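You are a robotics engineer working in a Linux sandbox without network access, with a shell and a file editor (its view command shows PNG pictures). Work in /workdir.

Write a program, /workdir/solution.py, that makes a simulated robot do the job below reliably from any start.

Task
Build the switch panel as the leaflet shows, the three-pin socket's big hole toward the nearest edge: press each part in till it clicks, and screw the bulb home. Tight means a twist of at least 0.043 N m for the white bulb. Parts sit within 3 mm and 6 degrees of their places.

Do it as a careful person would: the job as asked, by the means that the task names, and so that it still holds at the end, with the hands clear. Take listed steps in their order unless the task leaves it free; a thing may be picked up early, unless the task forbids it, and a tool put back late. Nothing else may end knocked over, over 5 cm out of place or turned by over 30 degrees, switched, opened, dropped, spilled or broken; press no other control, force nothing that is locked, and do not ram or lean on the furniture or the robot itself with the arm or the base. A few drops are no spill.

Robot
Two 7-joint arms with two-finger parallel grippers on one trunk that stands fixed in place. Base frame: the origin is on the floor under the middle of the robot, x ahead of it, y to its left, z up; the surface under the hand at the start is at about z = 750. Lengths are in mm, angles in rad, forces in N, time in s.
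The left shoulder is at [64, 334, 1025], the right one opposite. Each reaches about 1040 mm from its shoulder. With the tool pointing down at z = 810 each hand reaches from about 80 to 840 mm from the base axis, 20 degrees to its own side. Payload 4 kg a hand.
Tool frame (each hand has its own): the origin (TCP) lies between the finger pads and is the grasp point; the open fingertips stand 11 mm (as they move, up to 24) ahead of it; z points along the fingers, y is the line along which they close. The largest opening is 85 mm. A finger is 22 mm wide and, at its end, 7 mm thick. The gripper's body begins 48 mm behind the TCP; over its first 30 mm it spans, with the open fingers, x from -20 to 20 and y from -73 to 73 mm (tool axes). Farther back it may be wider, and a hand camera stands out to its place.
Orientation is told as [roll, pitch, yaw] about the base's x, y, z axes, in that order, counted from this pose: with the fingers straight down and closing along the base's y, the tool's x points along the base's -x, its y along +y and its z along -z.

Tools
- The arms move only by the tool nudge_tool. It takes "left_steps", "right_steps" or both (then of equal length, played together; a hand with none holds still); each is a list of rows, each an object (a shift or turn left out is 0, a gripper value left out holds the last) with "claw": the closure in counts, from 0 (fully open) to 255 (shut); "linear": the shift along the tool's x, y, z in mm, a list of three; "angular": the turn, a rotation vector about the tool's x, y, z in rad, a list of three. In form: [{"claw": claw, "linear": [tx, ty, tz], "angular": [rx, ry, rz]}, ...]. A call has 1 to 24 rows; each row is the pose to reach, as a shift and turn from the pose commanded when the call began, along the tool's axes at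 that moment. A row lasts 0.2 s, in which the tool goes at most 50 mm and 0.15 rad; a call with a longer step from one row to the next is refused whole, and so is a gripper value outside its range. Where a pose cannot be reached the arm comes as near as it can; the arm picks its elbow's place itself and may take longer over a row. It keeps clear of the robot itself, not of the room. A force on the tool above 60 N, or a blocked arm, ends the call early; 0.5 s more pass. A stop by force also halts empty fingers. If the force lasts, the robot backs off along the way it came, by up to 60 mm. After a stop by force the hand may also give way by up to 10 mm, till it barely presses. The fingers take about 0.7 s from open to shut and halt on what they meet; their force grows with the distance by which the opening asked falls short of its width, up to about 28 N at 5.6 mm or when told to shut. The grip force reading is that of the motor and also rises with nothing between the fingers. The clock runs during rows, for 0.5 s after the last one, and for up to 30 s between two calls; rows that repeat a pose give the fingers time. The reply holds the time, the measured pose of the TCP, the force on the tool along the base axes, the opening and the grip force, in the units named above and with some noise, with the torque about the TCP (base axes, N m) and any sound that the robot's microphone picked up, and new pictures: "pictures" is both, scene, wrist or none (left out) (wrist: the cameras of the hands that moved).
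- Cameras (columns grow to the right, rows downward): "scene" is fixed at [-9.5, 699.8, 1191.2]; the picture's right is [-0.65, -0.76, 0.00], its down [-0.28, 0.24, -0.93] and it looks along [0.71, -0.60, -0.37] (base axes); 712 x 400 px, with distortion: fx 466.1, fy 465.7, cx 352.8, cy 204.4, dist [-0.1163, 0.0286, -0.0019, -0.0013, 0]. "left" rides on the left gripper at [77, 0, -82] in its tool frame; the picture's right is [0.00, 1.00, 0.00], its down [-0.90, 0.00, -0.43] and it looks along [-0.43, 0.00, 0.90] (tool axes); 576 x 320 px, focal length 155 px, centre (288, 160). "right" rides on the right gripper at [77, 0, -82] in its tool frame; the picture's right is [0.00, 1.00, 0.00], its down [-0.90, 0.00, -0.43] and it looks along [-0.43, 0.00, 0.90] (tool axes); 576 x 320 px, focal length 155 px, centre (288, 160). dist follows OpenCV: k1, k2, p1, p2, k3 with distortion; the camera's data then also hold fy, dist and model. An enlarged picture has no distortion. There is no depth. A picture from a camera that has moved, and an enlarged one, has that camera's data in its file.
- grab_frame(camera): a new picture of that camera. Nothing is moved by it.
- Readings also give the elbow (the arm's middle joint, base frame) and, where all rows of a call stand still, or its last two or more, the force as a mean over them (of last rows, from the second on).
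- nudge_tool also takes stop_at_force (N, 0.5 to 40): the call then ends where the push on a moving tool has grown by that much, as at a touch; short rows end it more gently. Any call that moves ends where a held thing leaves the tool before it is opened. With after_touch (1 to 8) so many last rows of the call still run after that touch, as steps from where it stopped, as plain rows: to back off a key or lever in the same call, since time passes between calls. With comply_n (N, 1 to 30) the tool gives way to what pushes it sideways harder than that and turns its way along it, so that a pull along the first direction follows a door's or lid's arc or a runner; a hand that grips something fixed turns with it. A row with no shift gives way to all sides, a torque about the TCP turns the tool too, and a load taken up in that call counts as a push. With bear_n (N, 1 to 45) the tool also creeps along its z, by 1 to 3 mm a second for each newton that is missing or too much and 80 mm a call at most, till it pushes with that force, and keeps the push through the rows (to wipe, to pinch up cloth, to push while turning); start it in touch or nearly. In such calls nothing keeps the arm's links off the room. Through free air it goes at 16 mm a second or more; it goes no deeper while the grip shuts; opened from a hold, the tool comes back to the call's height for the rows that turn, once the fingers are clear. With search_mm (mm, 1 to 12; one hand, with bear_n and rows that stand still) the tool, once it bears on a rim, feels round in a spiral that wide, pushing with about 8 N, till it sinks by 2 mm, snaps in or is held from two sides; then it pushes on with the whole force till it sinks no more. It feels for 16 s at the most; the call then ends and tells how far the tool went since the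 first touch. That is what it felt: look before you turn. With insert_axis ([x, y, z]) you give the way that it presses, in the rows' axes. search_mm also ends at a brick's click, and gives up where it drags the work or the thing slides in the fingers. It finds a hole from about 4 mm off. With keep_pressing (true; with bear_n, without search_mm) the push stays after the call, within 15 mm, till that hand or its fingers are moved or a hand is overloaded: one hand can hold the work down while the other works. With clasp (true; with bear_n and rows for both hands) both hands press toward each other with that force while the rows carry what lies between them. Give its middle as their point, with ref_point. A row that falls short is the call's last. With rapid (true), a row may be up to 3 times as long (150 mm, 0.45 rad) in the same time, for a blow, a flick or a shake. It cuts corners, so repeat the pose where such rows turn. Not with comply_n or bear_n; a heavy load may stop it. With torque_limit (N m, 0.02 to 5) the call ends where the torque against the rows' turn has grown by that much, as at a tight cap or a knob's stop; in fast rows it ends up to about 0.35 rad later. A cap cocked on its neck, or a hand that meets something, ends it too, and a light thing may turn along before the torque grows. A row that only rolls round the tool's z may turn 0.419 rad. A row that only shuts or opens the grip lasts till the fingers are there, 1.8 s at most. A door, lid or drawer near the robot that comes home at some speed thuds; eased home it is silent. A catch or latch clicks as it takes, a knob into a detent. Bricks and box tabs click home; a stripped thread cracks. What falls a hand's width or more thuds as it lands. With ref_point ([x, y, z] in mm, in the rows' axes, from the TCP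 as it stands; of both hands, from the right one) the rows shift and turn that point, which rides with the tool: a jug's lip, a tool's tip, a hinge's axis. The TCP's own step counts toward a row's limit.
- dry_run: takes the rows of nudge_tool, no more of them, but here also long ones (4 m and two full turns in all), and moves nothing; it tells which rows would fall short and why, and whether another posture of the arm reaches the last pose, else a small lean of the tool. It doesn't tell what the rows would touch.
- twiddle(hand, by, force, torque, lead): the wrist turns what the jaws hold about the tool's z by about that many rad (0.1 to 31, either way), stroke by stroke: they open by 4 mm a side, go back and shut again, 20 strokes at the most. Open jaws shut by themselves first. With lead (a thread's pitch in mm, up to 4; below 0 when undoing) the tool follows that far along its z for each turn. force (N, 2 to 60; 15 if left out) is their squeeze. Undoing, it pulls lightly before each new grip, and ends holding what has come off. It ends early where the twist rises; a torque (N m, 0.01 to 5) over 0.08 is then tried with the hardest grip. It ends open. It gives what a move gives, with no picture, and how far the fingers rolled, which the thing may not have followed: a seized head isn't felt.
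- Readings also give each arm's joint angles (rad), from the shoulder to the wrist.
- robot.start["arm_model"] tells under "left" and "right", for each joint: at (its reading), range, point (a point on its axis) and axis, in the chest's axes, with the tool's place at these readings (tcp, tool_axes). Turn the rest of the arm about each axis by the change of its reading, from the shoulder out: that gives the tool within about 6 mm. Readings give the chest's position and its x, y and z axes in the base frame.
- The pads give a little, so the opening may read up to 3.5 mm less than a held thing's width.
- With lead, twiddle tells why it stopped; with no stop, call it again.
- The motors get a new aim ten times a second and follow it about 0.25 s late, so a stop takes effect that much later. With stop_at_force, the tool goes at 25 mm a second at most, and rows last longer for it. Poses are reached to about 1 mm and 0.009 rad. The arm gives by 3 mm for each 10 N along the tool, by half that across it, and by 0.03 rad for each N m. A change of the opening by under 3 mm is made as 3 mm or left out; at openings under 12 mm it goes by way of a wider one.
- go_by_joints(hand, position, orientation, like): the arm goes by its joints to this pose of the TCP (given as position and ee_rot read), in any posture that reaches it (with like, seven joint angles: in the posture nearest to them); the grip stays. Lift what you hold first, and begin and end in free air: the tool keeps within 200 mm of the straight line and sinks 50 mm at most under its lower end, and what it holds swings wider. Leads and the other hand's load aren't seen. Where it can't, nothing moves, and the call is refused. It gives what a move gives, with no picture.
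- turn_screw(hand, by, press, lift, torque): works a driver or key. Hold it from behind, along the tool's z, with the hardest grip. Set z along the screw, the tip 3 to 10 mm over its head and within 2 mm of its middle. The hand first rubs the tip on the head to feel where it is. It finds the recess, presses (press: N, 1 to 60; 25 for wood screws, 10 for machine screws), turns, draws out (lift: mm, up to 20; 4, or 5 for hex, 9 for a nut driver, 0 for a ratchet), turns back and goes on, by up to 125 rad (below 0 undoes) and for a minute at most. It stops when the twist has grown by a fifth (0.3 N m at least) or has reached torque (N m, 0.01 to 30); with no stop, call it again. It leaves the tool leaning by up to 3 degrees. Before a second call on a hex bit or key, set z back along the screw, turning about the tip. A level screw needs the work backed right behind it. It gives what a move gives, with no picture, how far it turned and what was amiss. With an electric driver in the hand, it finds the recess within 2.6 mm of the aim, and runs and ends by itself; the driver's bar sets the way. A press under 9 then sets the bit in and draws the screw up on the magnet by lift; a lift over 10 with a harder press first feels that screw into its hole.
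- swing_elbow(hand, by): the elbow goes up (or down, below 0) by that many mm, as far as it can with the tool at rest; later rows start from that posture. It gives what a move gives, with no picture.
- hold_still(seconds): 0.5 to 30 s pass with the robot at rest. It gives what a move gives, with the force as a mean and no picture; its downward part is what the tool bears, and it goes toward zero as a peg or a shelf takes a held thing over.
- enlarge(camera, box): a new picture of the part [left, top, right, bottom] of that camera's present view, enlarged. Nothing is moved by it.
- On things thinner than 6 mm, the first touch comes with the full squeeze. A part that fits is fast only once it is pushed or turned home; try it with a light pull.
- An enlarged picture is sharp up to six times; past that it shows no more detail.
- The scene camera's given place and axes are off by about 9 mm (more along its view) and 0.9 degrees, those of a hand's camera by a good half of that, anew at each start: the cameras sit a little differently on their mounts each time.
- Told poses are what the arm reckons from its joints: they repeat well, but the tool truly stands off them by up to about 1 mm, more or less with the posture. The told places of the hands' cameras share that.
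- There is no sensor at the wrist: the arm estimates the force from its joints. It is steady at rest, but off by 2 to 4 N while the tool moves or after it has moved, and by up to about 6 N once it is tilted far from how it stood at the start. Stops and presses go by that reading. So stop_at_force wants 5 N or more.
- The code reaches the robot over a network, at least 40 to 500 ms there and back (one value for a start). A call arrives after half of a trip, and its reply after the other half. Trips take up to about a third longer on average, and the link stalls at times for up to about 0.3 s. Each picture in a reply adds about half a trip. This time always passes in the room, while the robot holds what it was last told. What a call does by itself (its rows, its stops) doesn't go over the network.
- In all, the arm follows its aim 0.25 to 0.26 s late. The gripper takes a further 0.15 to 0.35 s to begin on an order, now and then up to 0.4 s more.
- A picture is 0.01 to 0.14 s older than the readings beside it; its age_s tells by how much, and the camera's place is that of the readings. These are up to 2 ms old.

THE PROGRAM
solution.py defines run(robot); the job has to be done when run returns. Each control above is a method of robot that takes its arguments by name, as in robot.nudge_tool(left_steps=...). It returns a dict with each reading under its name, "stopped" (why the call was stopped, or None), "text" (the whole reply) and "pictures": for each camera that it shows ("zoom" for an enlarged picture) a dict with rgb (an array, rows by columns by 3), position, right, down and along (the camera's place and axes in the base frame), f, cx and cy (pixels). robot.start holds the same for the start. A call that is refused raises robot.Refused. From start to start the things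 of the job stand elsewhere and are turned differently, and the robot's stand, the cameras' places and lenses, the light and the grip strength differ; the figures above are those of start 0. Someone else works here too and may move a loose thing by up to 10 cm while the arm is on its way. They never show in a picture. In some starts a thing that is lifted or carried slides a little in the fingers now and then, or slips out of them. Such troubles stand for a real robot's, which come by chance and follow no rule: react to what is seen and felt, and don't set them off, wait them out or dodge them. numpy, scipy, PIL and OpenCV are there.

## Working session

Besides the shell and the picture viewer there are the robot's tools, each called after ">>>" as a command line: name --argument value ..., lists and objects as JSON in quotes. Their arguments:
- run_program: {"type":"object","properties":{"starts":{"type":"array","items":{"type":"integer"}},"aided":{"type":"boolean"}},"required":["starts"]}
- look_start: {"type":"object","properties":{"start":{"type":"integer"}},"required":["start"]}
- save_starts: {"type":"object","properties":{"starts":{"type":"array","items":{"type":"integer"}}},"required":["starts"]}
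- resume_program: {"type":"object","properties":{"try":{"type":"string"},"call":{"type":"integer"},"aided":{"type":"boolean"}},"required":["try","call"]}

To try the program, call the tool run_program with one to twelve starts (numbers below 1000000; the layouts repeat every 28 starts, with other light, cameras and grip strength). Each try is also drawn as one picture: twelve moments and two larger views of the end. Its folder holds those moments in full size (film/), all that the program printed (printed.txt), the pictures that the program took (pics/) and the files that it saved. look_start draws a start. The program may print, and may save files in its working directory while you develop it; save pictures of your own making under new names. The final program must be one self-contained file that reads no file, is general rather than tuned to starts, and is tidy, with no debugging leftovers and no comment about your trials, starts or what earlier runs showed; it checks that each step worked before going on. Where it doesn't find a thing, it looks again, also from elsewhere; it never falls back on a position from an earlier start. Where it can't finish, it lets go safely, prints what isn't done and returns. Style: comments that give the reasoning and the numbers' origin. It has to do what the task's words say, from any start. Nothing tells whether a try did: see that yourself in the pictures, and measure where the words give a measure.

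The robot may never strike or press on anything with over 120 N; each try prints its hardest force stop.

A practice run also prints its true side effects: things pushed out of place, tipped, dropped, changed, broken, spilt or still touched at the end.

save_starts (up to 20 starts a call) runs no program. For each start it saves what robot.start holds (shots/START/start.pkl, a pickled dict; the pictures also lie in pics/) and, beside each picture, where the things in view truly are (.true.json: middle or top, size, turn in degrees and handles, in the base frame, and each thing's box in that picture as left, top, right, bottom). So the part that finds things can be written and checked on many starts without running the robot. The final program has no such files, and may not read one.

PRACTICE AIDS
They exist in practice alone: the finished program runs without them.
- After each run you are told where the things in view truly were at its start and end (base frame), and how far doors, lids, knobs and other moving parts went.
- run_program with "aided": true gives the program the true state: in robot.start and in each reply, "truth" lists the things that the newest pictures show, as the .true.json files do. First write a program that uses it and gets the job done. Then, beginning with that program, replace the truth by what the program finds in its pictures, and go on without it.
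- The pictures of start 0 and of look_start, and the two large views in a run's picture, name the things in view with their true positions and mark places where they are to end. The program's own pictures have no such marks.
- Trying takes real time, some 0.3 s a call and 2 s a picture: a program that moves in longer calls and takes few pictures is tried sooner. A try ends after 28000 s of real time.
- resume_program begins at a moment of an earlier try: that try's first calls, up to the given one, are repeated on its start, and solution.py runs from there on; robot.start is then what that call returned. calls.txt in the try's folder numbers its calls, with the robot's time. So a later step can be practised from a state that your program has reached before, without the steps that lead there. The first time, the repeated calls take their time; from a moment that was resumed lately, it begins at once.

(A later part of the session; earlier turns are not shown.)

```bash
cd /workdir && cat src/40_kin.py src/45_room.py src/50_arm.py
```

```text
# ----------------------------------------------------------------------------------------------
# What an arm can reach
# ----------------------------------------------------------------------------------------------

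DOWN = np.diag([-1.0, 1.0, -1.0])   # the tool's axes at roll, pitch and yaw 0


class Kinematics:
    """With all joints at 0 the arm points straight up and its axes are z, y, z, y, z, y, z in turn.
    They miss each other by 12 mm at most, so a ball shoulder and a ball wrist, with the elbow straight
    up between them, are model enough for choosing poses; the robot itself finds the exact postures."""

    def __init__(self, model, chest):
        points, axes = np.array(model["point"]) + chest, unit(np.array(model["axis"]))
        tool = pose(np.array(model["tcp"]) + chest, np.array(model["tool_axes"]).T)
        for j, reading in enumerate(model["at"]):
            back = pose(points[j]) @ turn(-axes[j] * reading) @ pose(-points[j])
            points[j + 1:], axes[j + 1:], tool = apply(back, points[j + 1:]), axes[j + 1:] @ back[:3, :3].T, back @ tool
        self.tool_axes, self.signs = tool[:3, :3], np.sign(axes.sum(1))[4:]
        self.limits = np.array(model["range"])[4:, 1]
        self.shoulder = np.r_[points[0, :2], points[1, 2]]
        self.upper, self.fore = points[3, 2] - points[1, 2], points[5, 2] - points[3, 2]
        self.hand = tool[2, 3] - points[5, 2]

    def wrist(self, tools):
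        """For tool poses: the wrist's place, its distance from the shoulder, its three joint angles, and
        by how much the upper arm leans toward it."""
        place = tools[:, :3, 3] - self.hand * tools[:, :3, 2]
        span, out = np.linalg.norm(place - self.shoulder, axis=1), unit(place - self.shoulder)
        cosine = np.clip((self.fore ** 2 + span ** 2 - self.upper ** 2) / (2 * self.fore * span), -1, 1)[:, None]
        hinge = unit(np.cross(Z, out))
        fore = cosine * out - np.sqrt(1 - cosine ** 2) * np.cross(out, hinge)
        R = np.stack([np.cross(hinge, fore), hinge, fore], 1) @ tools[:, :3, :3] @ self.tool_axes.T
        angles = np.c_[np.arctan2(R[:, 1, 2], R[:, 0, 2]), np.arccos(np.clip(R[:, 2, 2], -1, 1)),
                       np.arctan2(R[:, 2, 1], -R[:, 2, 0])]
        lean = np.arccos(out[:, 2]) - np.arcsin(np.sqrt(1 - cosine[:, 0] ** 2) * self.fore / self.upper)
        return place, span, angles * self.signs, lean

    def strain(self, tools):
        """0 for tool poses that are reached with ease, up to 1 near a limit, inf beyond."""
        place, span, angles, lean = self.wrist(tools)
        swing, bend, roll = np.abs(angles).T
        # Each term is a margin in units of a comfortable one. Stretched out, or with the wrist straight or
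        # the upper arm upright, small moves of the tool take large ones of the joints. The last two keep
        # the wrist off the trunk and off the other arm where that is parked.
        least = np.min([(self.upper + self.fore - 9 - span) / 50, (span - 275) / 60, (lean - 0.08) / 0.2,
                        (self.limits[1] - 0.1 - bend) / 0.3, (bend - 0.2) / 0.35,
                        (2.2 - swing) / 0.8, (self.limits[2] - 0.2 - roll) / 0.4,
                        (place[:, 0] - 190) / 100, (place[:, 1] * np.sign(self.shoulder[1]) + 200) / 120], axis=0)
        return np.where(least > 0, (1 - np.minimum(least, 1)) ** 2, np.inf)

    def elbow_top(self, tool):
        """How high the elbow can be."""
        return self.shoulder[2] + self.upper * np.cos(self.wrist(tool[None])[3][0])

    def path(self, start, goal, roll):
        """Poses along a straight line. The tool tips over by the shortest way, but rolls about its own
        axis whichever way round keeps the last joint, now at the angle roll, farthest from its limit."""
        share = np.linspace(0, 1, 200)[:, None]
        tipping = unit(np.cross(start[:3, 2], goal[:3, 2])) * angle_between(start[:3, 2], goal[:3, 2])
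        rest = untwist(inverse(turn(tipping) @ start) @ goal)[5]
        paths = np.tile(np.eye(4), (3, len(share), 1, 1))
        for path, rolling in zip(paths, (rest, rest - 2 * np.pi, rest + 2 * np.pi)):
            path[:, :3, 3] = start[:3, 3] * (1 - share) + goal[:3, 3] * share
            path[:, :3, :3] = (Rotation.from_rotvec(share * tipping).as_matrix() @ start[:3, :3]
                               @ Rotation.from_rotvec(share * Z * rolling).as_matrix())
        rolls = np.unwrap([self.wrist(path)[2][:, 2] for path in paths])
        return paths[np.argmin(np.abs(roll + rolls[:, -1] - rolls[:, 0]))]


# ----------------------------------------------------------------------------------------------
# What stands in the way
# ----------------------------------------------------------------------------------------------

CELL = 2.0
GROUND = ground_grid((650, 0), 450, CELL, TABLE)[:, 175:-175]   # x from 100 to 1200, y within 900


def cells(points):
    """The columns and rows of GROUND under some points."""
    return (points[..., :2] - GROUND[0, 0, :2].astype(points.dtype)) / CELL


def patch(mm):
    return np.ones((round(mm / CELL) | 1,) * 2, np.uint8)


def grown(mask, mm):
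    return cv2.dilate(mask.astype(np.uint8), patch(2 * mm)) > 0


def opened(mask, mm):
    """What is left of a mask where it is at least so wide."""
    return cv2.morphologyEx(mask.astype(np.uint8), cv2.MORPH_OPEN, patch(mm)) > 0


def closed(mask, mm):
    return cv2.morphologyEx(mask.astype(np.uint8), cv2.MORPH_CLOSE, patch(mm)) > 0


def wood_behind(views, points):
    """Whether some picture shows wood where a point is: then nothing of another colour is there."""
    return np.any([view.shows(points) & (at_pixels(view.odds()[..., 0], view.project(points)) > 0.6) for view in views], axis=0)


def find_table(views):
    """The cells of the ground where some picture shows wood, and those of the table's whole top."""
    wood = opened(wood_behind(views, GROUND), 10)
    patches = ndimage.label(opened(wood, 30))[0]
    largest = np.argwhere(patches == 1 + np.argmax(np.bincount(patches.ravel(), minlength=2)[1:]))[:, ::-1]
    top = cv2.fillConvexPoly(np.zeros(wood.shape, np.uint8), cv2.convexHull(largest.astype(np.int32)), 1)
    return wood, top > 0


def find_leaflets(wood, top, panel):
    """The heights of what is large and has the table in front of it: the leaflets, which lean back by
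    35 degrees (taken as 30), and the wall."""
    covered = Heights([(PANEL, panel)]).wide > 0
    large = opened(~wood & ~covered & (np.cumsum(top, axis=1) > 300 / CELL), 90)
    large = grown(large, 15) & ~wood
    return np.minimum(np.cumsum(large, axis=1) * CELL * np.tan(np.pi / 3), 400) + 8 * large


def find_clutter(views, things, top, leaflets):
    """The heights of all that is not known: where the steepest pictures show something other than plain
    wood. That takes in the rack, which has the table's colour but sharp edges. It is 20 mm high, and
    nothing small on the table is over 50."""
    odd, weights = np.zeros((2, *top.shape))
    for view in views:
        uv = view.project(GROUND)
        unknown = cv2.dilate((view.expected(things) >= 0).astype(np.uint8), np.ones((7, 7))) == 0
        weight = (view.shows(GROUND) & at_pixels(unknown, uv)) * unit(view.eye - GROUND)[..., 2] ** 10 * view.f ** 2
        shade = tones(cv2.GaussianBlur(view.rgb, (0, 0), 1))[..., 2]
        odd += weight * at_pixels((view.odds()[..., 0] < 0.4) | (np.hypot(*np.gradient(shade)) > 0.05), uv)
        weights += weight
    # Known things cast shadows, and a leaflet hides the table on either side of it.
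    plain = grown(Heights(things).top > 0, 11) | grown(~top, 11) | ndimage.maximum_filter1d(leaflets > 0, 81, axis=0)
    small = opened(closed((odd > 0.5 * weights) & ~plain, 20), 10) & ~plain
    level = np.zeros(top.shape)
    level[small] = np.where(wood_behind(views, GROUND[small] + 22 * Z), 22, 50)
    return (TABLE + np.maximum(leaflets, level)).astype(np.float32)


class Heights:
    """How high the clutter and some known things stand over each cell of the ground. As nothing overhangs
    in such a map, a hand that is clear at a pose is also clear on its way straight up from there."""

    def __init__(self, things, clutter=0.0):
        top = np.zeros(GROUND.shape[:2], np.float32) + np.float32(clutter)
        for solids, T in things:
            for points in (apply(T, solid.points) for solid in solids if not solid.mark):
                outline = cv2.convexHull(np.round(cells(points)).astype(np.int32))
                x, y, width, length = cv2.boundingRect(np.maximum(outline, 0))
                part = top[y:y + length, x:x + width]
                if part.size:
                    sheet = cv2.fillConvexPoly(np.zeros_like(part), outline - np.int32((x, y)), float(points[:, 2].max()))
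                    np.maximum(part, sheet, out=part)
        self.top = top
        # The hand's front gets 2 mm of room on all sides. Its back gets 12, as it is tested at coarser points.
        self.near, self.wide = cv2.dilate(top, patch(6)), cv2.dilate(top, patch(26))

    def over(self, heights, tools, points):
        placed = points @ np.swapaxes(tools[:, :3, :3], 1, 2).astype(np.float32) + tools[:, None, :3, 3].astype(np.float32)
        return (placed[..., 2] - at_pixels(heights, cells(placed) + 0.5)).min(1)

    def clearance(self, tools, opening):
        """For tool poses: by how much the hand could sink before it touches. Its back keeps 4 mm off."""
        front, back = gripper_points(round(opening))
        return np.minimum(self.over(self.near, tools, front), self.over(self.wide, tools, back) - 4)


# ----------------------------------------------------------------------------------------------
# Moving an arm
# ----------------------------------------------------------------------------------------------

SHUT = 255
# Each hand looks the table over from four standpoints on its side: x, y, the lean that the reach asks for,
# and the x of the middles of two close pictures. The first is where it parks, with the joints at PARKED.
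STATIONS = [(420, 520, 0.0, (370, 560)), (685, 400, 0.42, (720, 880)),
            (685, 60, 0.42, (720, 880)), (420, 60, 0.0, (370, 560))]
STATION_LEVEL = TABLE + 320
PARKED = [-0.5, 0.25, 0, 1.5, 0, 1.35, 0.5]


class Trouble(Exception):
    """A step has not worked: things may no longer be where they were thought to be."""


def leaning(place, lean, yaw=np.pi):
    """A tool pose whose fingers point off straight down by a level vector (rad). With yaw pi the camera
    is on the far side and the last joint in the middle of its range."""
    return pose(place) @ turn((lean[1], -lean[0], 0)) @ turn(Z * yaw) @ pose(axes=DOWN)


class Arm:
    def __init__(self, robot, name):
        start = robot.start
        self.robot, self.name = robot, name
        self.kinematics = Kinematics(start["arm_model"][name], start["chest position"])
        self.side = np.sign(self.kinematics.shoulder[1])
        self.clicks = 0
        self.read(start)
        picture = start["pictures"][name]
        self.lens = inverse(self.pose) @ camera_pose(picture)
        self.f, self.size = picture["f"], np.array(picture["rgb"].shape[1::-1])
        self.mount, self.gains = np.eye(4), None
        self.stations = [leaning((x, y * self.side, STATION_LEVEL), (lean, 0)) for x, y, lean, _ in STATIONS]
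        self.load, self.source = None, None   # the points of the part in hand, and the pose it was taken at
        self.tried = []                       # poses that have been tried for the present part

    def listen(self, reply):
        self.clicks += len(re.findall(r"heard.*(?:snap|click)", reply["text"]))

    def read(self, reply):
        place, angles, self.joints, self.elbow, self.opening = (
            reply[f"{self.name}_{key}"] for key in ("position", "ee_rot", "joint angles", "elbow", "grip_width"))
        self.pose = pose(place, Rotation.from_euler("xyz", angles).as_matrix() @ DOWN)
        self.listen(reply)
        return reply["stopped"]

    def rows(self, poses, closure=None, **options):
        """One call through some poses. Gives why it was stopped, if it was. The rows are counted from where
        the tool stands rather than from where it was sent, so that each call makes up for the last one's error."""
        grip = {} if closure is None else {"claw": closure}
        steps = [dict(linear=six[:3].tolist(), angular=six[3:].tolist(), **grip)
                 for six in (untwist(inverse(self.pose) @ T) for T in poses)]
        return self.read(self.robot.nudge_tool(**{self.name + "_steps": steps}, **options))

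    def line(self, goal, step, **options):
        """A short straight move in rows of about step mm; the last is repeated to let the arm settle."""
        six = untwist(inverse(self.pose) @ goal)
        count = int(min(max(np.linalg.norm(six[:3]) / step, np.linalg.norm(six[3:]) / 0.12), 22)) + 1
        return self.rows([self.pose @ twist(six * min(k / count, 1)) for k in range(1, count + 2)], **options)

    def settle(self, goal):
        """Go to a nearby pose, and once more if the first move ends over 0.5 mm off to the side."""
        self.line(goal, 3)
        if np.hypot(*(self.pose - goal)[:2, 3]) > 0.5:
            self.line(goal, 3)

    def rise(self, by, **options):
        return self.line(shifted(self.pose, by * Z), 15, **options)

    def bear(self, force, **options):
        """Push straight down with a force for 2 s."""
        self.rows([self.pose] * 10, bear_n=force, insert_axis=(-self.pose[2, :3]).tolist(), **options)

    def push(self, force):
        """The arm gives most at its shoulder, so it would push outward with half the force as well, which jams
        a part in its slot. So it gives way sideways."""
        self.bear(force, comply_n=3)

    def grip(self, closure):
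        self.read(self.robot.nudge_tool(**{self.name + "_steps": [{"claw": closure}]}))

    def let_go(self, slack):
        self.load = None
        self.grip(claw(self.opening + slack))
        self.rise(HOVER)

    def travel(self, goal, heights, closure=None):
        """Go to a pose over all that is in the way. The way is no higher than need be, so that a part that
        slips out doesn't fall far."""
        sag = self.kinematics.elbow_top(self.pose) - self.elbow[2]
        if sag > 45:   # the elbow drifts round; the reach was planned with it up
            self.read(self.robot.swing_elbow(hand=self.name, by=float(sag)))
        for _ in range(3):
            path = self.kinematics.path(self.pose, goal, self.joints[6])
            room = np.minimum(heights.clearance(path, self.opening), heights.clearance(path, 85))
            if self.load is not None:
                room = np.minimum(room, heights.over(heights.wide, path, self.load))
            lift = ndimage.uniform_filter1d(ndimage.maximum_filter1d(np.maximum(25 - room, 0), 41), 21)
            rise, fall = np.linspace(0, lift[0], 60), np.linspace(lift[-1], 0, 60)
            path = np.concatenate([path[[0] * 60], path, path[[-1] * 60]])
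            path[:, 2, 3] += np.r_[rise, lift, fall]
            self.follow(path, closure)
            distance, angle = gap(self.pose, goal)
            if distance < 8 and angle < 0.06:
                return
        raise Trouble(f"the {self.name} arm fell short of a pose")

    def follow(self, path, closure):
        # The rows share the way evenly, each under the 50 mm and 0.15 rad that a row may have.
        turns = Rotation.from_matrix(np.swapaxes(path[:-1, :3, :3], 1, 2) @ path[1:, :3, :3]).magnitude()
        done = np.r_[0, np.cumsum(np.maximum(np.linalg.norm(np.diff(path[:, :3, 3], axis=0), axis=1) / 40, turns / 0.115))]
        marks = np.searchsorted(done, np.linspace(0, done[-1], int(done[-1]) + 2)[1:])
        poses = list(path[marks]) + [path[-1]]
        for first in range(0, len(poses), 24):
            distance, angle = gap(self.pose, poses[first])
            if distance > 49.5 or angle > 0.149:
                return   # it has fallen behind
            stopped = self.rows(poses[first:first + 24], closure)
            if stopped:
                raise Trouble(f"the {self.name} arm was stopped on its way: {stopped}")

    def parked(self):
        return gap(self.pose, self.stations[0])[0] < 10

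    def park(self, heights):
        """Go out of the other arm's way. Joints that have wound up are unwound there, far from everything."""
        if not self.parked():
            with suppress(Trouble):
                self.travel(self.stations[0], heights, 0)
            near = gap(self.pose, self.stations[0])[0] < 150
            if near and (not self.parked() or np.abs(np.subtract(self.joints, PARKED)).max() > 1.8):
                with suppress(self.robot.Refused):
                    self.read(self.robot.go_by_joints(hand=self.name, position=self.stations[0][:3, 3].tolist(),
                                                      orientation=[0, 0, np.pi], like=PARKED))
            if not self.parked():
                raise Trouble(f"the {self.name} arm can't get out of the way")

    def look(self, point, span):
        """A picture of about span mm round a point, as far as the camera sees it from here."""
        local = apply(inverse(self.pose @ self.lens @ self.mount), point)
        depth = max(local[2], 20)
        half = self.size / 2 * np.clip(span * self.f / depth / self.size[1], 1 / 6, 1)
        middle = np.clip(self.size / 2 + self.f * local[:2] / depth, half, self.size - half)
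        reply = self.robot.enlarge(camera=self.name, box=[round(v) for v in (*middle - half, *middle + half)])
        self.listen(reply)
        view = View(reply["pictures"]["zoom"], self.gains, self.lens, self.mount, self.opening)
        self.gains = view.gains
        return view
```

```bash
cd /workdir && cat src/60_plan.py
```

```text
# ----------------------------------------------------------------------------------------------
# Choosing the arm, the grip and the way
# ----------------------------------------------------------------------------------------------

HOVER = 60.0   # how far over a pose the hand stops to look

# A part is taken by an arm with a grip and brought to a goal. If that is a seat, the hand has room to
# bring it to within short mm of there, and place is its entry in STEPS; else it is set down to be taken anew.
Move = namedtuple("Move", "cost part arm grip goal place short")


class Part:
    """A loose part. doubt scales how far its pose may be off; squared tells that a holder's turn is known."""

    def __init__(self, kind, T):
        self.kind, self.pose = kind, T
        self.doubt, self.squared = 1.0, False


def holding(arms, grips, poses, heights, slack):
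    """For a part at each of some poses and each of its grips: the cost for each arm (inf if it can't), and
    the hand's clearance with the fingers shut on the part or slack mm wider."""
    shape = len(poses), len(grips)
    tools = (np.array(poses)[:, None] @ np.array([grip.pose for grip in grips])).reshape(-1, 4, 4)
    widths = np.tile([grip.width for grip in grips], len(poses))
    lean = angle_between(tools[:, :3, 2], -Z)
    cost, room = np.full((len(arms), len(tools)), np.inf), np.full(len(tools), -np.inf)
    # The hand comes straight down, so the fingers must close along a nearly level line.
    level = (lean < 1.0) & (np.abs(tools[:, 2, 1]) < 0.33)
    for own, arm in zip(cost, arms):
        strain = np.maximum(*(arm.kinematics.strain(shifted(tools[level], Z * up)) for up in (0, HOVER)))
        own[level] = 2 * strain + 0.6 * lean[level] ** 2
        for T in arm.tried:   # what has been tried has not worked
            own += 0.7 * np.all(np.abs(tools - T) < (0.3, 0.3, 0.3, 25), axis=(1, 2))
    reached = np.isfinite(cost).any(0)
    for width in set(widths[reached]):
        some = reached & (widths == width)
        room[some] = np.minimum(*(heights.clearance(tools[some], min(w, 85)) for w in (width, width + slack)))
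    # A camera on the low side of a leaning hand sees little of what the hand comes down on.
    cost += 0.3 * np.maximum(-tools[:, 2, 0], 0)
    return cost.reshape(-1, *shape), room.reshape(shape)


def on_table(arms, grips, poses, heights, slack):
    """The costs (arms, poses, grips) of taking a part up or setting it down."""
    cost, room = holding(arms, grips, poses, heights, slack)
    return np.where(room > 0, cost + 0.3 * np.clip(1 - room / 3, 0, 1), np.inf)


def seats(kind, seat):
    """The poses in which a part fits its seat."""
    return [seat @ turn(Z * 2 * np.pi * k / kind.turns) for k in range(kind.turns)]


def at_seat(arms, kind, poses, heights):
    """The costs of putting a part in, and by how much the hand falls short. Once it is nearly half way
    in it stays, and the fingertips can press it home."""
    cost, room = holding(arms, kind.grips, poses, heights, 10)
    short = np.maximum(0.5 - room, 0)
    low_camera = np.maximum(-(poses[:, None, 2, :3] * [grip.pose[:3, 0] for grip in kind.grips]).sum(-1), 0)
    allowed = 0.58 * kind.depth if kind.presses else 0
    return np.where(short <= allowed, cost + 0.3 * (short > 0) + np.minimum(short, 20) / kind.depth + 1.2 * low_camera, np.inf), short


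def clear_spots(heights, top):
    """Places to set a part down at: for five regions within easy reach, the one with most room round it."""
    room = cv2.distanceTransform((top & (heights.top <= TABLE)).astype(np.uint8), cv2.DIST_L2, 3) * CELL
    spots = set()
    for anchor in ((420, 250), (420, 0), (420, -250), (620, 280), (620, -280)):
        merit = np.minimum(room, 110) - 0.25 * np.linalg.norm(GROUND[..., :2] - anchor, axis=-1)
        spots.add(np.argmax(np.where(room > 48, merit, -np.inf)))
    return GROUND.reshape(-1, 3)[list(spots)]


def plan(arms, parts, places, panel, heights_without, top, slack):
    """The cheapest first move toward bringing one of some parts, all of one kind, to one of its places.
    Where no grip suits both the part's pose and a seat, it goes by way of poses on the table."""
    kind = parts[0].kind
    stop_over = 1.8   # the cost of setting a part down and taking it anew
    grip_costs = np.array([grip.cost for grip in kind.grips])
    goals = np.array([T for _, at in places for T in seats(kind, panel @ pose(at))])
    heights = heights_without(parts[0] if len(parts) == 1 else None)
    ends, short = at_seat(arms, kind, goals, heights)
    starts = np.concatenate([on_table(arms, kind.grips, [part.pose], heights_without(part), slack) for part in parts], axis=1)
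    starts += grip_costs + np.array([0.25 * arm.parked() for arm in arms])[:, None, None]
    if (starts.min(1) + ends.min(1)).min() > stop_over + 0.3:
        rests = np.array([pose(spot) @ turn(Z * k * np.pi / 6) @ rest for spot in clear_spots(heights, top)
                          for rest in kind.steady for k in range(12 if rest[2, 2] < 0.999 else max(12 // kind.turns, 1))])
        between = on_table(arms, kind.grips, rests, heights, slack)
        goals, ends = np.concatenate([goals, rests]), np.concatenate([ends, between + np.inf], axis=1)
        for _ in range(3):
            onward = (between + grip_costs + ends.min(1, keepdims=True)).min((0, 2))
            ends[:, len(short):] = between + stop_over + onward[:, None]
    total = starts.min(1) + ends.min(1)
    arm, grip = np.unravel_index(total.argmin(), total.shape)
    part, goal = starts[arm, :, grip].argmin(), ends[arm, :, grip].argmin()
    seat = (places[goal // kind.turns], short[goal, grip]) if goal < len(short) else (None, 0.0)
    return Move(total.min(), parts[part], arms[arm], kind.grips[grip], goals[goal], *seat)


def plan_rough(arms, part, heights, top):
    """For a part that no grip suits where it lies: a grip that is askew about the vertical. The part may or
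    may not turn into line as the fingers shut, so it is only moved to a clear spot."""
    up = part.pose[2, :3]
    grips = [Grip(pose(grip.centre) @ turn(up * a) @ pose(-grip.centre) @ grip.pose, grip.centre,
                  round(grip.width + 22 * abs(a)), grip.cost + 4 * abs(a), True)
             for grip in part.kind.grips for a in (-0.45, -0.3, -0.15, 0.15, 0.3, 0.45)]
    goals = [pose(spot) @ turn(Z * k * np.pi / 4) @ resting(part.kind.solids, up)
             for spot in clear_spots(heights, top) for k in range(8)]
    starts = on_table(arms, grips, [part.pose], heights, 10)[:, 0] + [grip.cost for grip in grips]
    usable = np.flatnonzero(np.isfinite(starts.min(0)))
    if not len(usable):
        raise Trouble(f"no hand can get at the {part.kind.name}")
    total = starts[:, None, usable] + on_table(arms, [grips[k] for k in usable], goals, heights, 10)
    arm, goal, grip = np.unravel_index(total.argmin(), total.shape)
    return Move(total.min(), part, arms[arm], grips[usable[grip]], goals[goal], None, 0.0)


def best_hold(arms, grips, poses, heights, slack, extra=0.0):
    """The arm and the tool's pose for the easiest of some grips on a thing at any of some poses."""
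    cost, room = holding(arms, grips, poses, heights, slack)
    cost += np.array([0.5 * arm.parked() for arm in arms])[:, None, None] + [grip.cost for grip in grips] + extra
    cost = np.where(room > 0, cost, np.inf)
    if not np.isfinite(cost.min()):
        raise Trouble("no arm has room or reach")
    arm, T, grip = np.unravel_index(cost.argmin(), cost.shape)
    tool = poses[T] @ grips[grip].pose
    arms[arm].tried.append(tool)
    return arms[arm], tool, grips[grip]


def over_ball(arms, ball):
    """An arm, its pose on the bulb's ball, and one over that to look from. To turn the bulb the tool must be
    within some 5 degrees of upright, so it leans no more than the reach asks for."""
    for lean, arm in product(np.radians(range(15)), sorted(arms, key=lambda arm: arm.parked())):
        outward = unit((ball - arm.kinematics.shoulder)[:2])
        tool, hover = (leaning(ball + up * Z, (lean + more) * outward) @ pose((16 - tip(BALL)) * Z)
                       for up, more in ((0, 0), (55, 0.12)))
        if np.isfinite(arm.kinematics.strain(np.array([tool, hover]))).all():
            return arm, tool, hover
    raise Trouble("no arm reaches the bulb")
```

```bash
cd /workdir && cat src/70_job.py
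```

```text
# ----------------------------------------------------------------------------------------------
# The job
# ----------------------------------------------------------------------------------------------

class Job:
    def __init__(self, robot):
        self.robot = robot
        self.arms = [Arm(robot, "left"), Arm(robot, "right")]
        self.todo = list(chain(*STEPS))
        self.panel, self.top, self.clutter = None, None, TABLE + 60
        self.seated, self.loose = [], []   # (kind, pose in the panel's frame) pairs, and Parts

    def fixed(self):
        if self.panel is None:
            return []
        return [(PANEL, self.panel)] + [(kind.solids, self.panel @ T) for kind, T in self.seated]

    def things(self, without=None):
        return self.fixed() + [(part.kind.solids, part.pose) for part in self.loose if part is not without]

    def heights(self, without=None):
        return Heights(self.things(without), self.clutter)

    def clicks(self):
        return sum(arm.clicks for arm in self.arms)

    def go(self, arm, goal, closure=None):
        """Move an arm while the other is out of the way."""
        heights = self.heights()
        for other in self.arms:
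            if other is not arm:
                other.park(heights)
        arm.travel(goal, heights, closure)

    # ---- Looking -----------------------------------------------------------------------------

    def survey(self):
        """Find the panel, the loose parts and the clutter."""
        wide, close = [], []
        for arm in sorted(self.arms, key=Arm.parked):
            for station, (x, y, _, middles) in zip(arm.stations[::-1], STATIONS[::-1]):
                self.go(arm, station, 0)
                wide.append((arm, arm.look((x, y * arm.side, TABLE), 1000)))
                close += [(arm, arm.look((middle, min(y, 370) * arm.side, TABLE), 330)) for middle in middles]
        views = [view for _, view in wide + close]
        if self.panel is None:
            self.calibrate(wide + close, find_panel(views))
        else:
            self.check_panel(views)
        wood, self.top = find_table(views)
        leaflets = find_leaflets(wood, self.top, self.panel)
        allowed = self.top & (leaflets == 0) & (np.abs(GROUND[..., 1]) < 640)
        found = find_parts([view for _, view in close], [kind for kind, _ in self.todo], self.fixed(), allowed, self.loose)
        self.loose = [Part(kind, T) for kind, T, _ in found]
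        self.clutter = find_clutter(views, self.things(), self.top, leaflets)

    def calibrate(self, views, panel):
        """Close views of the panel with the hand turned far to either side tell a camera's shift on its
        mount from the panel's place."""
        middle, views = panel[:3, 3], list(views)
        for arm in self.arms:
            for yaw in (np.pi - 1.2, np.pi + 1.2):
                tool = leaning((0, 0, 0), 0.3 * unit((middle - arm.kinematics.shoulder)[:2]), yaw)
                self.go(arm, shifted(tool, middle - apply(tool @ arm.lens, 230 * Z)))
                views.append((arm, arm.look(middle, 320)))
        self.panel, mounts = calibrate([[view for owner, view in views if owner is arm] for arm in self.arms], panel)
        for arm, mount in zip(self.arms, mounts):
            arm.mount = mount

    def check_panel(self, views):
        """See whether the panel stands where it did, and else find it anew."""
        for _ in range(2):
            T, quality = fit(best_views(views, self.panel[:3, 3]), PANEL, self.panel, self.fixed()[1:],
                             (5, 5, 0.01, 1e-4, 1e-4, 0.03), reach=5)
            self.panel = T if quality > 0.5 else find_panel(views, self.seated)
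            if quality > 0.5:
                return

    def see_part(self, arm, part):
        """Correct a part's pose from a close look."""
        view = arm.look(apply(part.pose, part.kind.middle), 110)
        off, spin = 4 * part.doubt, 0.01 if part.kind is HOLDER else 0.12 * part.doubt
        T, quality = fit([view], part.kind.solids, part.pose, self.things(part),
                         (off, off, 0.7, 0.02, 0.02, spin), reach=off)
        if quality < 0.4:
            raise Trouble(f"the {part.kind.name} isn't where it was seen")
        part.pose = T

    def see_square(self, part):
        """The holder's square body stands under its round flange, so its turn shows only in a low view:
        from 60 degrees off the vertical, 5 of its 12 mm are in sight."""
        middle, heights = part.pose[:3, 3] - 6 * Z, self.heights(part)
        tool = leaning((0, 0, 0), (0.6, 0), 0)
        tool = shifted(tool, -apply(tool @ self.arms[0].lens, 215 * Z))
        poses = [pose(middle) @ turn(Z * k * np.pi / 12) for k in range(24)]
        sight = np.linspace(0.15, 1, 40)[:, None] * apply(tool @ self.arms[0].lens, 0 * Z)
        hidden = heights.over(heights.wide, np.array(poses), sight) < 0
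        arm, tool, _ = best_hold(self.arms, [Grip(tool, None, 85, 0)], poses, self.heights(), 0, 5 * hidden[:, None])
        self.go(arm, tool, 0)
        self.see_part(arm, part)
        view = arm.look(part.pose[:3, 3], 65)
        fits = [fit([view], HOLDER.solids[1:2], part.pose @ turn(Z * k * np.pi / 12), [(HOLDER.solids[:1], part.pose)],
                    (0.4, 0.4, 0.4, 0.005, 0.005, 0.2), reach=2) for k in range(6)]
        T, _ = max(fits, key=lambda f: f[1])
        part.pose, part.squared = pose(part.pose[:3, 3], T[:3, :3]), True

    def see_held(self, arm, kind, held):
        """The pose of a part in the tool's frame, and how well it fits. Mostly it sits as it was taken. But it
        may have slid along the pads or turned between them: such a pose counts if it fits clearly better."""
        view, axes = arm.look(apply(arm.pose @ held, kind.middle), 95), arm.pose[:3, :3]
        T, quality = fit([view], kind.solids, arm.pose @ held, self.fixed(), (1, 1, 1, 0.015, 0.015, 0.015), axes, 2)
        for x, z, a in [(0, 0, 0), (0, 5, 0), (5, 0, 0), (-5, 0, 0), (0, -5, 0), (0, 0, 0.25), (0, 0, -0.25)]:
            other, better = fit([view], kind.solids, arm.pose @ twist((x, 0, z, 0, a, 0)) @ held, self.fixed(),
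                                (2.5, 1, 2.5, 0.02, 0.1, 0.02), axes, 4)
            if better > quality + 0.12:
                T, quality = other, better
            if quality > 0.6:
                break
        return (inverse(arm.pose) @ T, quality) if quality > 0.25 else (held, 0.0)

    def see_panel(self, arm, seat, others):
        """The panel's pose as this camera sees it from here. What error the camera has is then the same for
        the panel and for the part in the hand."""
        view = arm.look((self.panel @ seat)[:3, 3], 190)
        T, quality = fit([view], PANEL, self.panel, self.fixed()[1:] + others,
                         (3, 3, 1.5, 0.006, 0.006, 0.015), reach=4, count=500)
        if quality < 0.4:
            raise Trouble("the panel isn't where it was seen")
        return T

    def see_seated(self, arm, part, seat):
        """How high over its seat a part stands."""
        kind = part.kind
        goal = self.see_panel(arm, seat, [(kind.solids, part.pose)]) @ seat
        view = arm.look(apply(goal, kind.middle), 100)
        T, quality = fit([view], kind.solids, shifted(goal, (part.pose - goal)[2, 3] * Z), self.fixed(),
                         (0.5, 0.5, 4, 0.05, 0.05, 0.01), reach=5)
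        if quality < 0.4:
            raise Trouble(f"the {kind.name} isn't in its place")
        return (T - goal)[2, 3]

    # ---- Handling ----------------------------------------------------------------------------

    def check_held(self, move):
        """The pads give by up to 3.5 mm; an askew grip's width is only roughly known."""
        less, more = (12, 8) if move.grip.askew else (4.5, 3)
        if not -less < move.arm.opening - move.grip.width < more:
            raise Trouble(f"the {move.part.kind.name} isn't in the fingers")

    def take(self, move, slack):
        """Take a part up. Gives its pose in the tool's frame."""
        arm, part, grip = move.arm, move.part, move.grip
        self.go(arm, shifted(part.pose @ grip.pose, HOVER * Z), claw(grip.width + slack))
        self.see_part(arm, part)
        tool = part.pose @ grip.pose
        arm.tried += [tool, move.goal @ grip.pose]
        arm.line(shifted(tool, 28 * Z), 20)
        if arm.line(tool, 5, stop_at_force=9) and arm.pose[2, 3] > tool[2, 3] + 2.5:
            raise Trouble(f"the fingers met something over the {part.kind.name}")
        # The glass gets some 18 N, the rest the whole grip.
        arm.grip(claw(grip.width - 4) if part.kind is BULB else SHUT)
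        self.check_held(move)
        held = inverse(arm.pose) @ part.pose
        held[1, 3] -= apply(held, grip.centre)[1]   # the fingers bring it to their middle
        arm.load, arm.source = apply(held, part.kind.points), arm.pose
        self.loose.remove(part)
        if arm.rise(30, stop_at_force=20):
            raise Trouble(f"the {part.kind.name} doesn't come up")
        self.check_held(move)
        return held

    def set_down(self, move, held, slack):
        arm, part = move.arm, move.part
        self.go(arm, shifted(move.goal @ inverse(held), 35 * Z))
        self.check_held(move)
        if not move.grip.askew:
            held, _ = self.see_held(arm, part.kind, held)
        if gap(inverse(held), move.grip.pose)[1] > 0.3:
            raise Trouble(f"the {part.kind.name} has turned in the fingers")
        tool = move.goal @ inverse(held)
        if arm.line(shifted(tool, 9 * Z), 14, stop_at_force=9):
            raise Trouble(f"there is no room for the {part.kind.name}")
        arm.line(shifted(tool, -2 * Z), 3, stop_at_force=6)
        part.pose, part.doubt = shifted(move.goal, (arm.pose - tool)[:3, 3] * (1, 1, 0)), 3.0 if move.grip.askew else 1.3
        self.loose.append(part)
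        arm.let_go(slack)

    def insert(self, move, held, seat):
        """Bring a part over its seat and into it, as far as the hand has room, and let go."""
        arm, kind = move.arm, move.part.kind
        self.go(arm, shifted(move.goal @ inverse(held), (kind.depth + 35) * Z))
        # The holder's turn can't be seen in the hand, so it is tried a little to either side as well.
        for spin in (0, 0.1, -0.1) if kind is HOLDER else (0, 0, 0):
            self.check_held(move)
            held, quality = self.see_held(arm, kind, held)
            if not quality or gap(inverse(held), move.grip.pose)[1] > 0.3:
                raise Trouble(f"the {kind.name} doesn't sit in the fingers as it should")
            if kind is THREE_PIN and self.see_held(arm, kind, held @ turn(Z * np.pi))[1] > quality + 0.05:
                raise Trouble("the three-pin socket's big hole would be on the wrong side")
            goal = self.see_panel(arm, seat, [(kind.solids, arm.pose @ held)]) @ seat
            tool = goal @ turn(Z * spin) @ inverse(held)

            def height():
                return (arm.pose - tool)[2, 3]

            if not arm.line(shifted(tool, (kind.depth + 5) * Z), 12, stop_at_force=12):
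                arm.settle(shifted(tool, (kind.depth + 3) * Z))
                # A part that stands on the rim is pushed no harder than the arm's give makes of these 8 mm.
                arm.line(shifted(tool, max(kind.depth - 8, move.short - 1) * Z), 3, stop_at_force=14)
                if height() > kind.depth - 2.5:
                    arm.bear(10, search_mm=3)
                self.check_held(move)
                if height() < kind.depth - 2.5:
                    break
            arm.rise(kind.depth + 35 - height())
        else:
            raise Trouble(f"the {kind.name} doesn't go into its place")
        if kind.presses and not move.short:
            arm.push(20)   # with more, the part slides in the fingers
        else:
            arm.line(shifted(arm.pose, min(move.short - 2 - height(), 0) * Z), 3, stop_at_force=7)
        # It counts as loose, and as high as it may stand, till it is known to be fast.
        move.part.pose = shifted(move.goal, max(height(), 0) * Z)
        self.loose.append(move.part)
        arm.let_go(10)

    def press(self, part, seat, force):
        """Push a part home with the fingertips. Gives the arm that did it."""
        kind = part.kind
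        arm, tool, grip = best_hold(self.arms, kind.presses, seats(kind, self.panel @ seat), self.heights(part), 0)
        self.go(arm, shifted(tool, 45 * Z), claw(grip.width))
        tool = self.see_panel(arm, seat, [(kind.solids, part.pose)]) @ inverse(self.panel) @ tool
        if not arm.line(shifted(tool, (kind.depth + 2) * Z), 15, stop_at_force=12):
            arm.line(tool, 4, stop_at_force=6)
        arm.push(force)
        arm.rise(50)
        return arm

    def fasten(self, part, seat, clicks):
        """Press a part till there has been a click. With none, it must be seen home after the hardest push."""
        for force in (30, 38, 45):
            if self.clicks() == clicks:
                arm = self.press(part, seat, force)
        if self.clicks() == clicks and self.see_seated(arm, part, seat) > 1.0:
            raise Trouble(f"the {part.kind.name} doesn't click home")

    def screw(self, bulb, seat):
        """Turn the bulb in by its ball till it is tight and is seen to have gone down the whole thread."""
        arm, tool, hover = over_ball(self.arms, apply(self.panel @ seat, BULB_MIDDLE * Z))
        tight = False
        for _ in range(5):
            self.go(arm, hover, claw(BALL + 20))
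            height = self.see_seated(arm, bulb, seat)
            bulb.pose = shifted(self.panel @ seat, height * Z)
            if tight and height < 1.5 - THREAD:
                return
            goal = shifted(self.see_panel(arm, seat, [(BULB.solids, bulb.pose)]) @ inverse(self.panel) @ tool, height * Z)
            arm.line(goal, 6, stop_at_force=9)
            arm.settle(goal)
            # It is run down with a light twist. The last is over twice the 0.043 N m that are asked for,
            # as a tool that is a little off the bulb's axis spends some of it on rubbing.
            for torque in (0.065, 0.1, 0.1, 0.1):
                reply = self.robot.twiddle(hand=arm.name, by=20, force=15, torque=torque, lead=PITCH)
                tight = "rose" in (arm.read(reply) or "") and torque > 0.08 and reply["fingers rolled"] < 0.1
                if tight:
                    break
            bulb.pose = shifted(bulb.pose, (arm.pose - goal)[2, 3] * Z)
            arm.grip(claw(BALL + 20))
            arm.line(hover, 15)
        raise Trouble("the bulb doesn't screw home")

    # ---- The steps ---------------------------------------------------------------------------

    def next_move(self):
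        """The next move for the first part that is still to go in, and how much wider the fingers open."""
        kind = self.todo[0][0]
        parts = [part for part in self.loose if part.kind is kind]
        if not parts:
            raise Trouble(f"no {kind.name} is to be seen")
        # One that has been left on the panel may be in the others' way.
        parts = [part for part in parts if part.pose[2, 3] > self.panel[2, 3] - 5][:1] or parts
        if kind is HOLDER and parts[0].pose[2, 2] > 0.95 and not parts[0].squared:
            self.see_square(parts[0])
        places = [place for place in self.todo if place[0] is kind]
        for slack in (16, 8):
            move = plan(self.arms, parts, places, self.panel, self.heights, self.top, slack)
            if np.isfinite(move.cost):
                return move, slack
        return plan_rough(self.arms, parts[0], self.heights(parts[0]), self.top), 10

    def fetch(self):
        """Take up the next part, by way of the table if need be, with a grip that suits its place."""
        for _ in range(6):
            move, slack = self.next_move()
            held = self.take(move, slack)
            if move.place:
                return move, held
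            self.set_down(move, held, slack)
        raise Trouble(f"the {move.part.kind.name} can't be turned the right way")

    def fit_next(self):
        """Bring the next part to its place and make it fast."""
        place = self.todo[0]
        seat, part = pose(place[1]), next((part for part in self.loose if part.kind is BULB), None)
        # A bulb that stands in its holder already may be on the thread, so it is not pulled out again.
        if not (place[0] is BULB and part and gap(part.pose, self.panel @ seat)[0] < THREAD + 3):
            move, held = self.fetch()
            place, part, seat, clicks = move.place, move.part, inverse(self.panel) @ move.goal, self.clicks()
            self.insert(move, held, seat)
        if part.kind is BULB:
            self.screw(part, seat)
        else:
            self.fasten(part, seat, clicks)
        self.loose.remove(part)
        self.seated.append((part.kind, seat))
        self.todo.remove(place)
        for arm in self.arms:
            arm.tried = []

    def clear_hands(self):
        """Put back what a hand holds, down to a touch, and take both hands away."""
        for arm in self.arms:
            if arm.load is not None and arm.opening > 6:
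                with suppress(Trouble):
                    self.go(arm, shifted(arm.source, 25 * Z))
                arm.line(shifted(arm.pose, (arm.source[2, 3] - 2 - arm.pose[2, 3]) * Z), 3, stop_at_force=7)
            if not arm.parked() and arm.pose[2, 3] < STATION_LEVEL - 100:
                arm.let_go(10)


def run(robot):
    job, setbacks, surveyed = Job(robot), 0, False
    while job.todo and setbacks < 8:
        try:
            if not surveyed:
                job.survey()
                surveyed = True
            job.fit_next()
            setbacks = 0
        except (Trouble, robot.Refused) as trouble:
            print("Looking again:", trouble)
            job.clear_hands()
            setbacks, surveyed = setbacks + 1, False
    for arm in sorted(job.arms, key=Arm.parked):
        with suppress(Trouble, robot.Refused):
            arm.park(job.heights())
    print("Not done: " + ", ".join(kind.name for kind, _ in job.todo) if job.todo else "The panel is built.")
```

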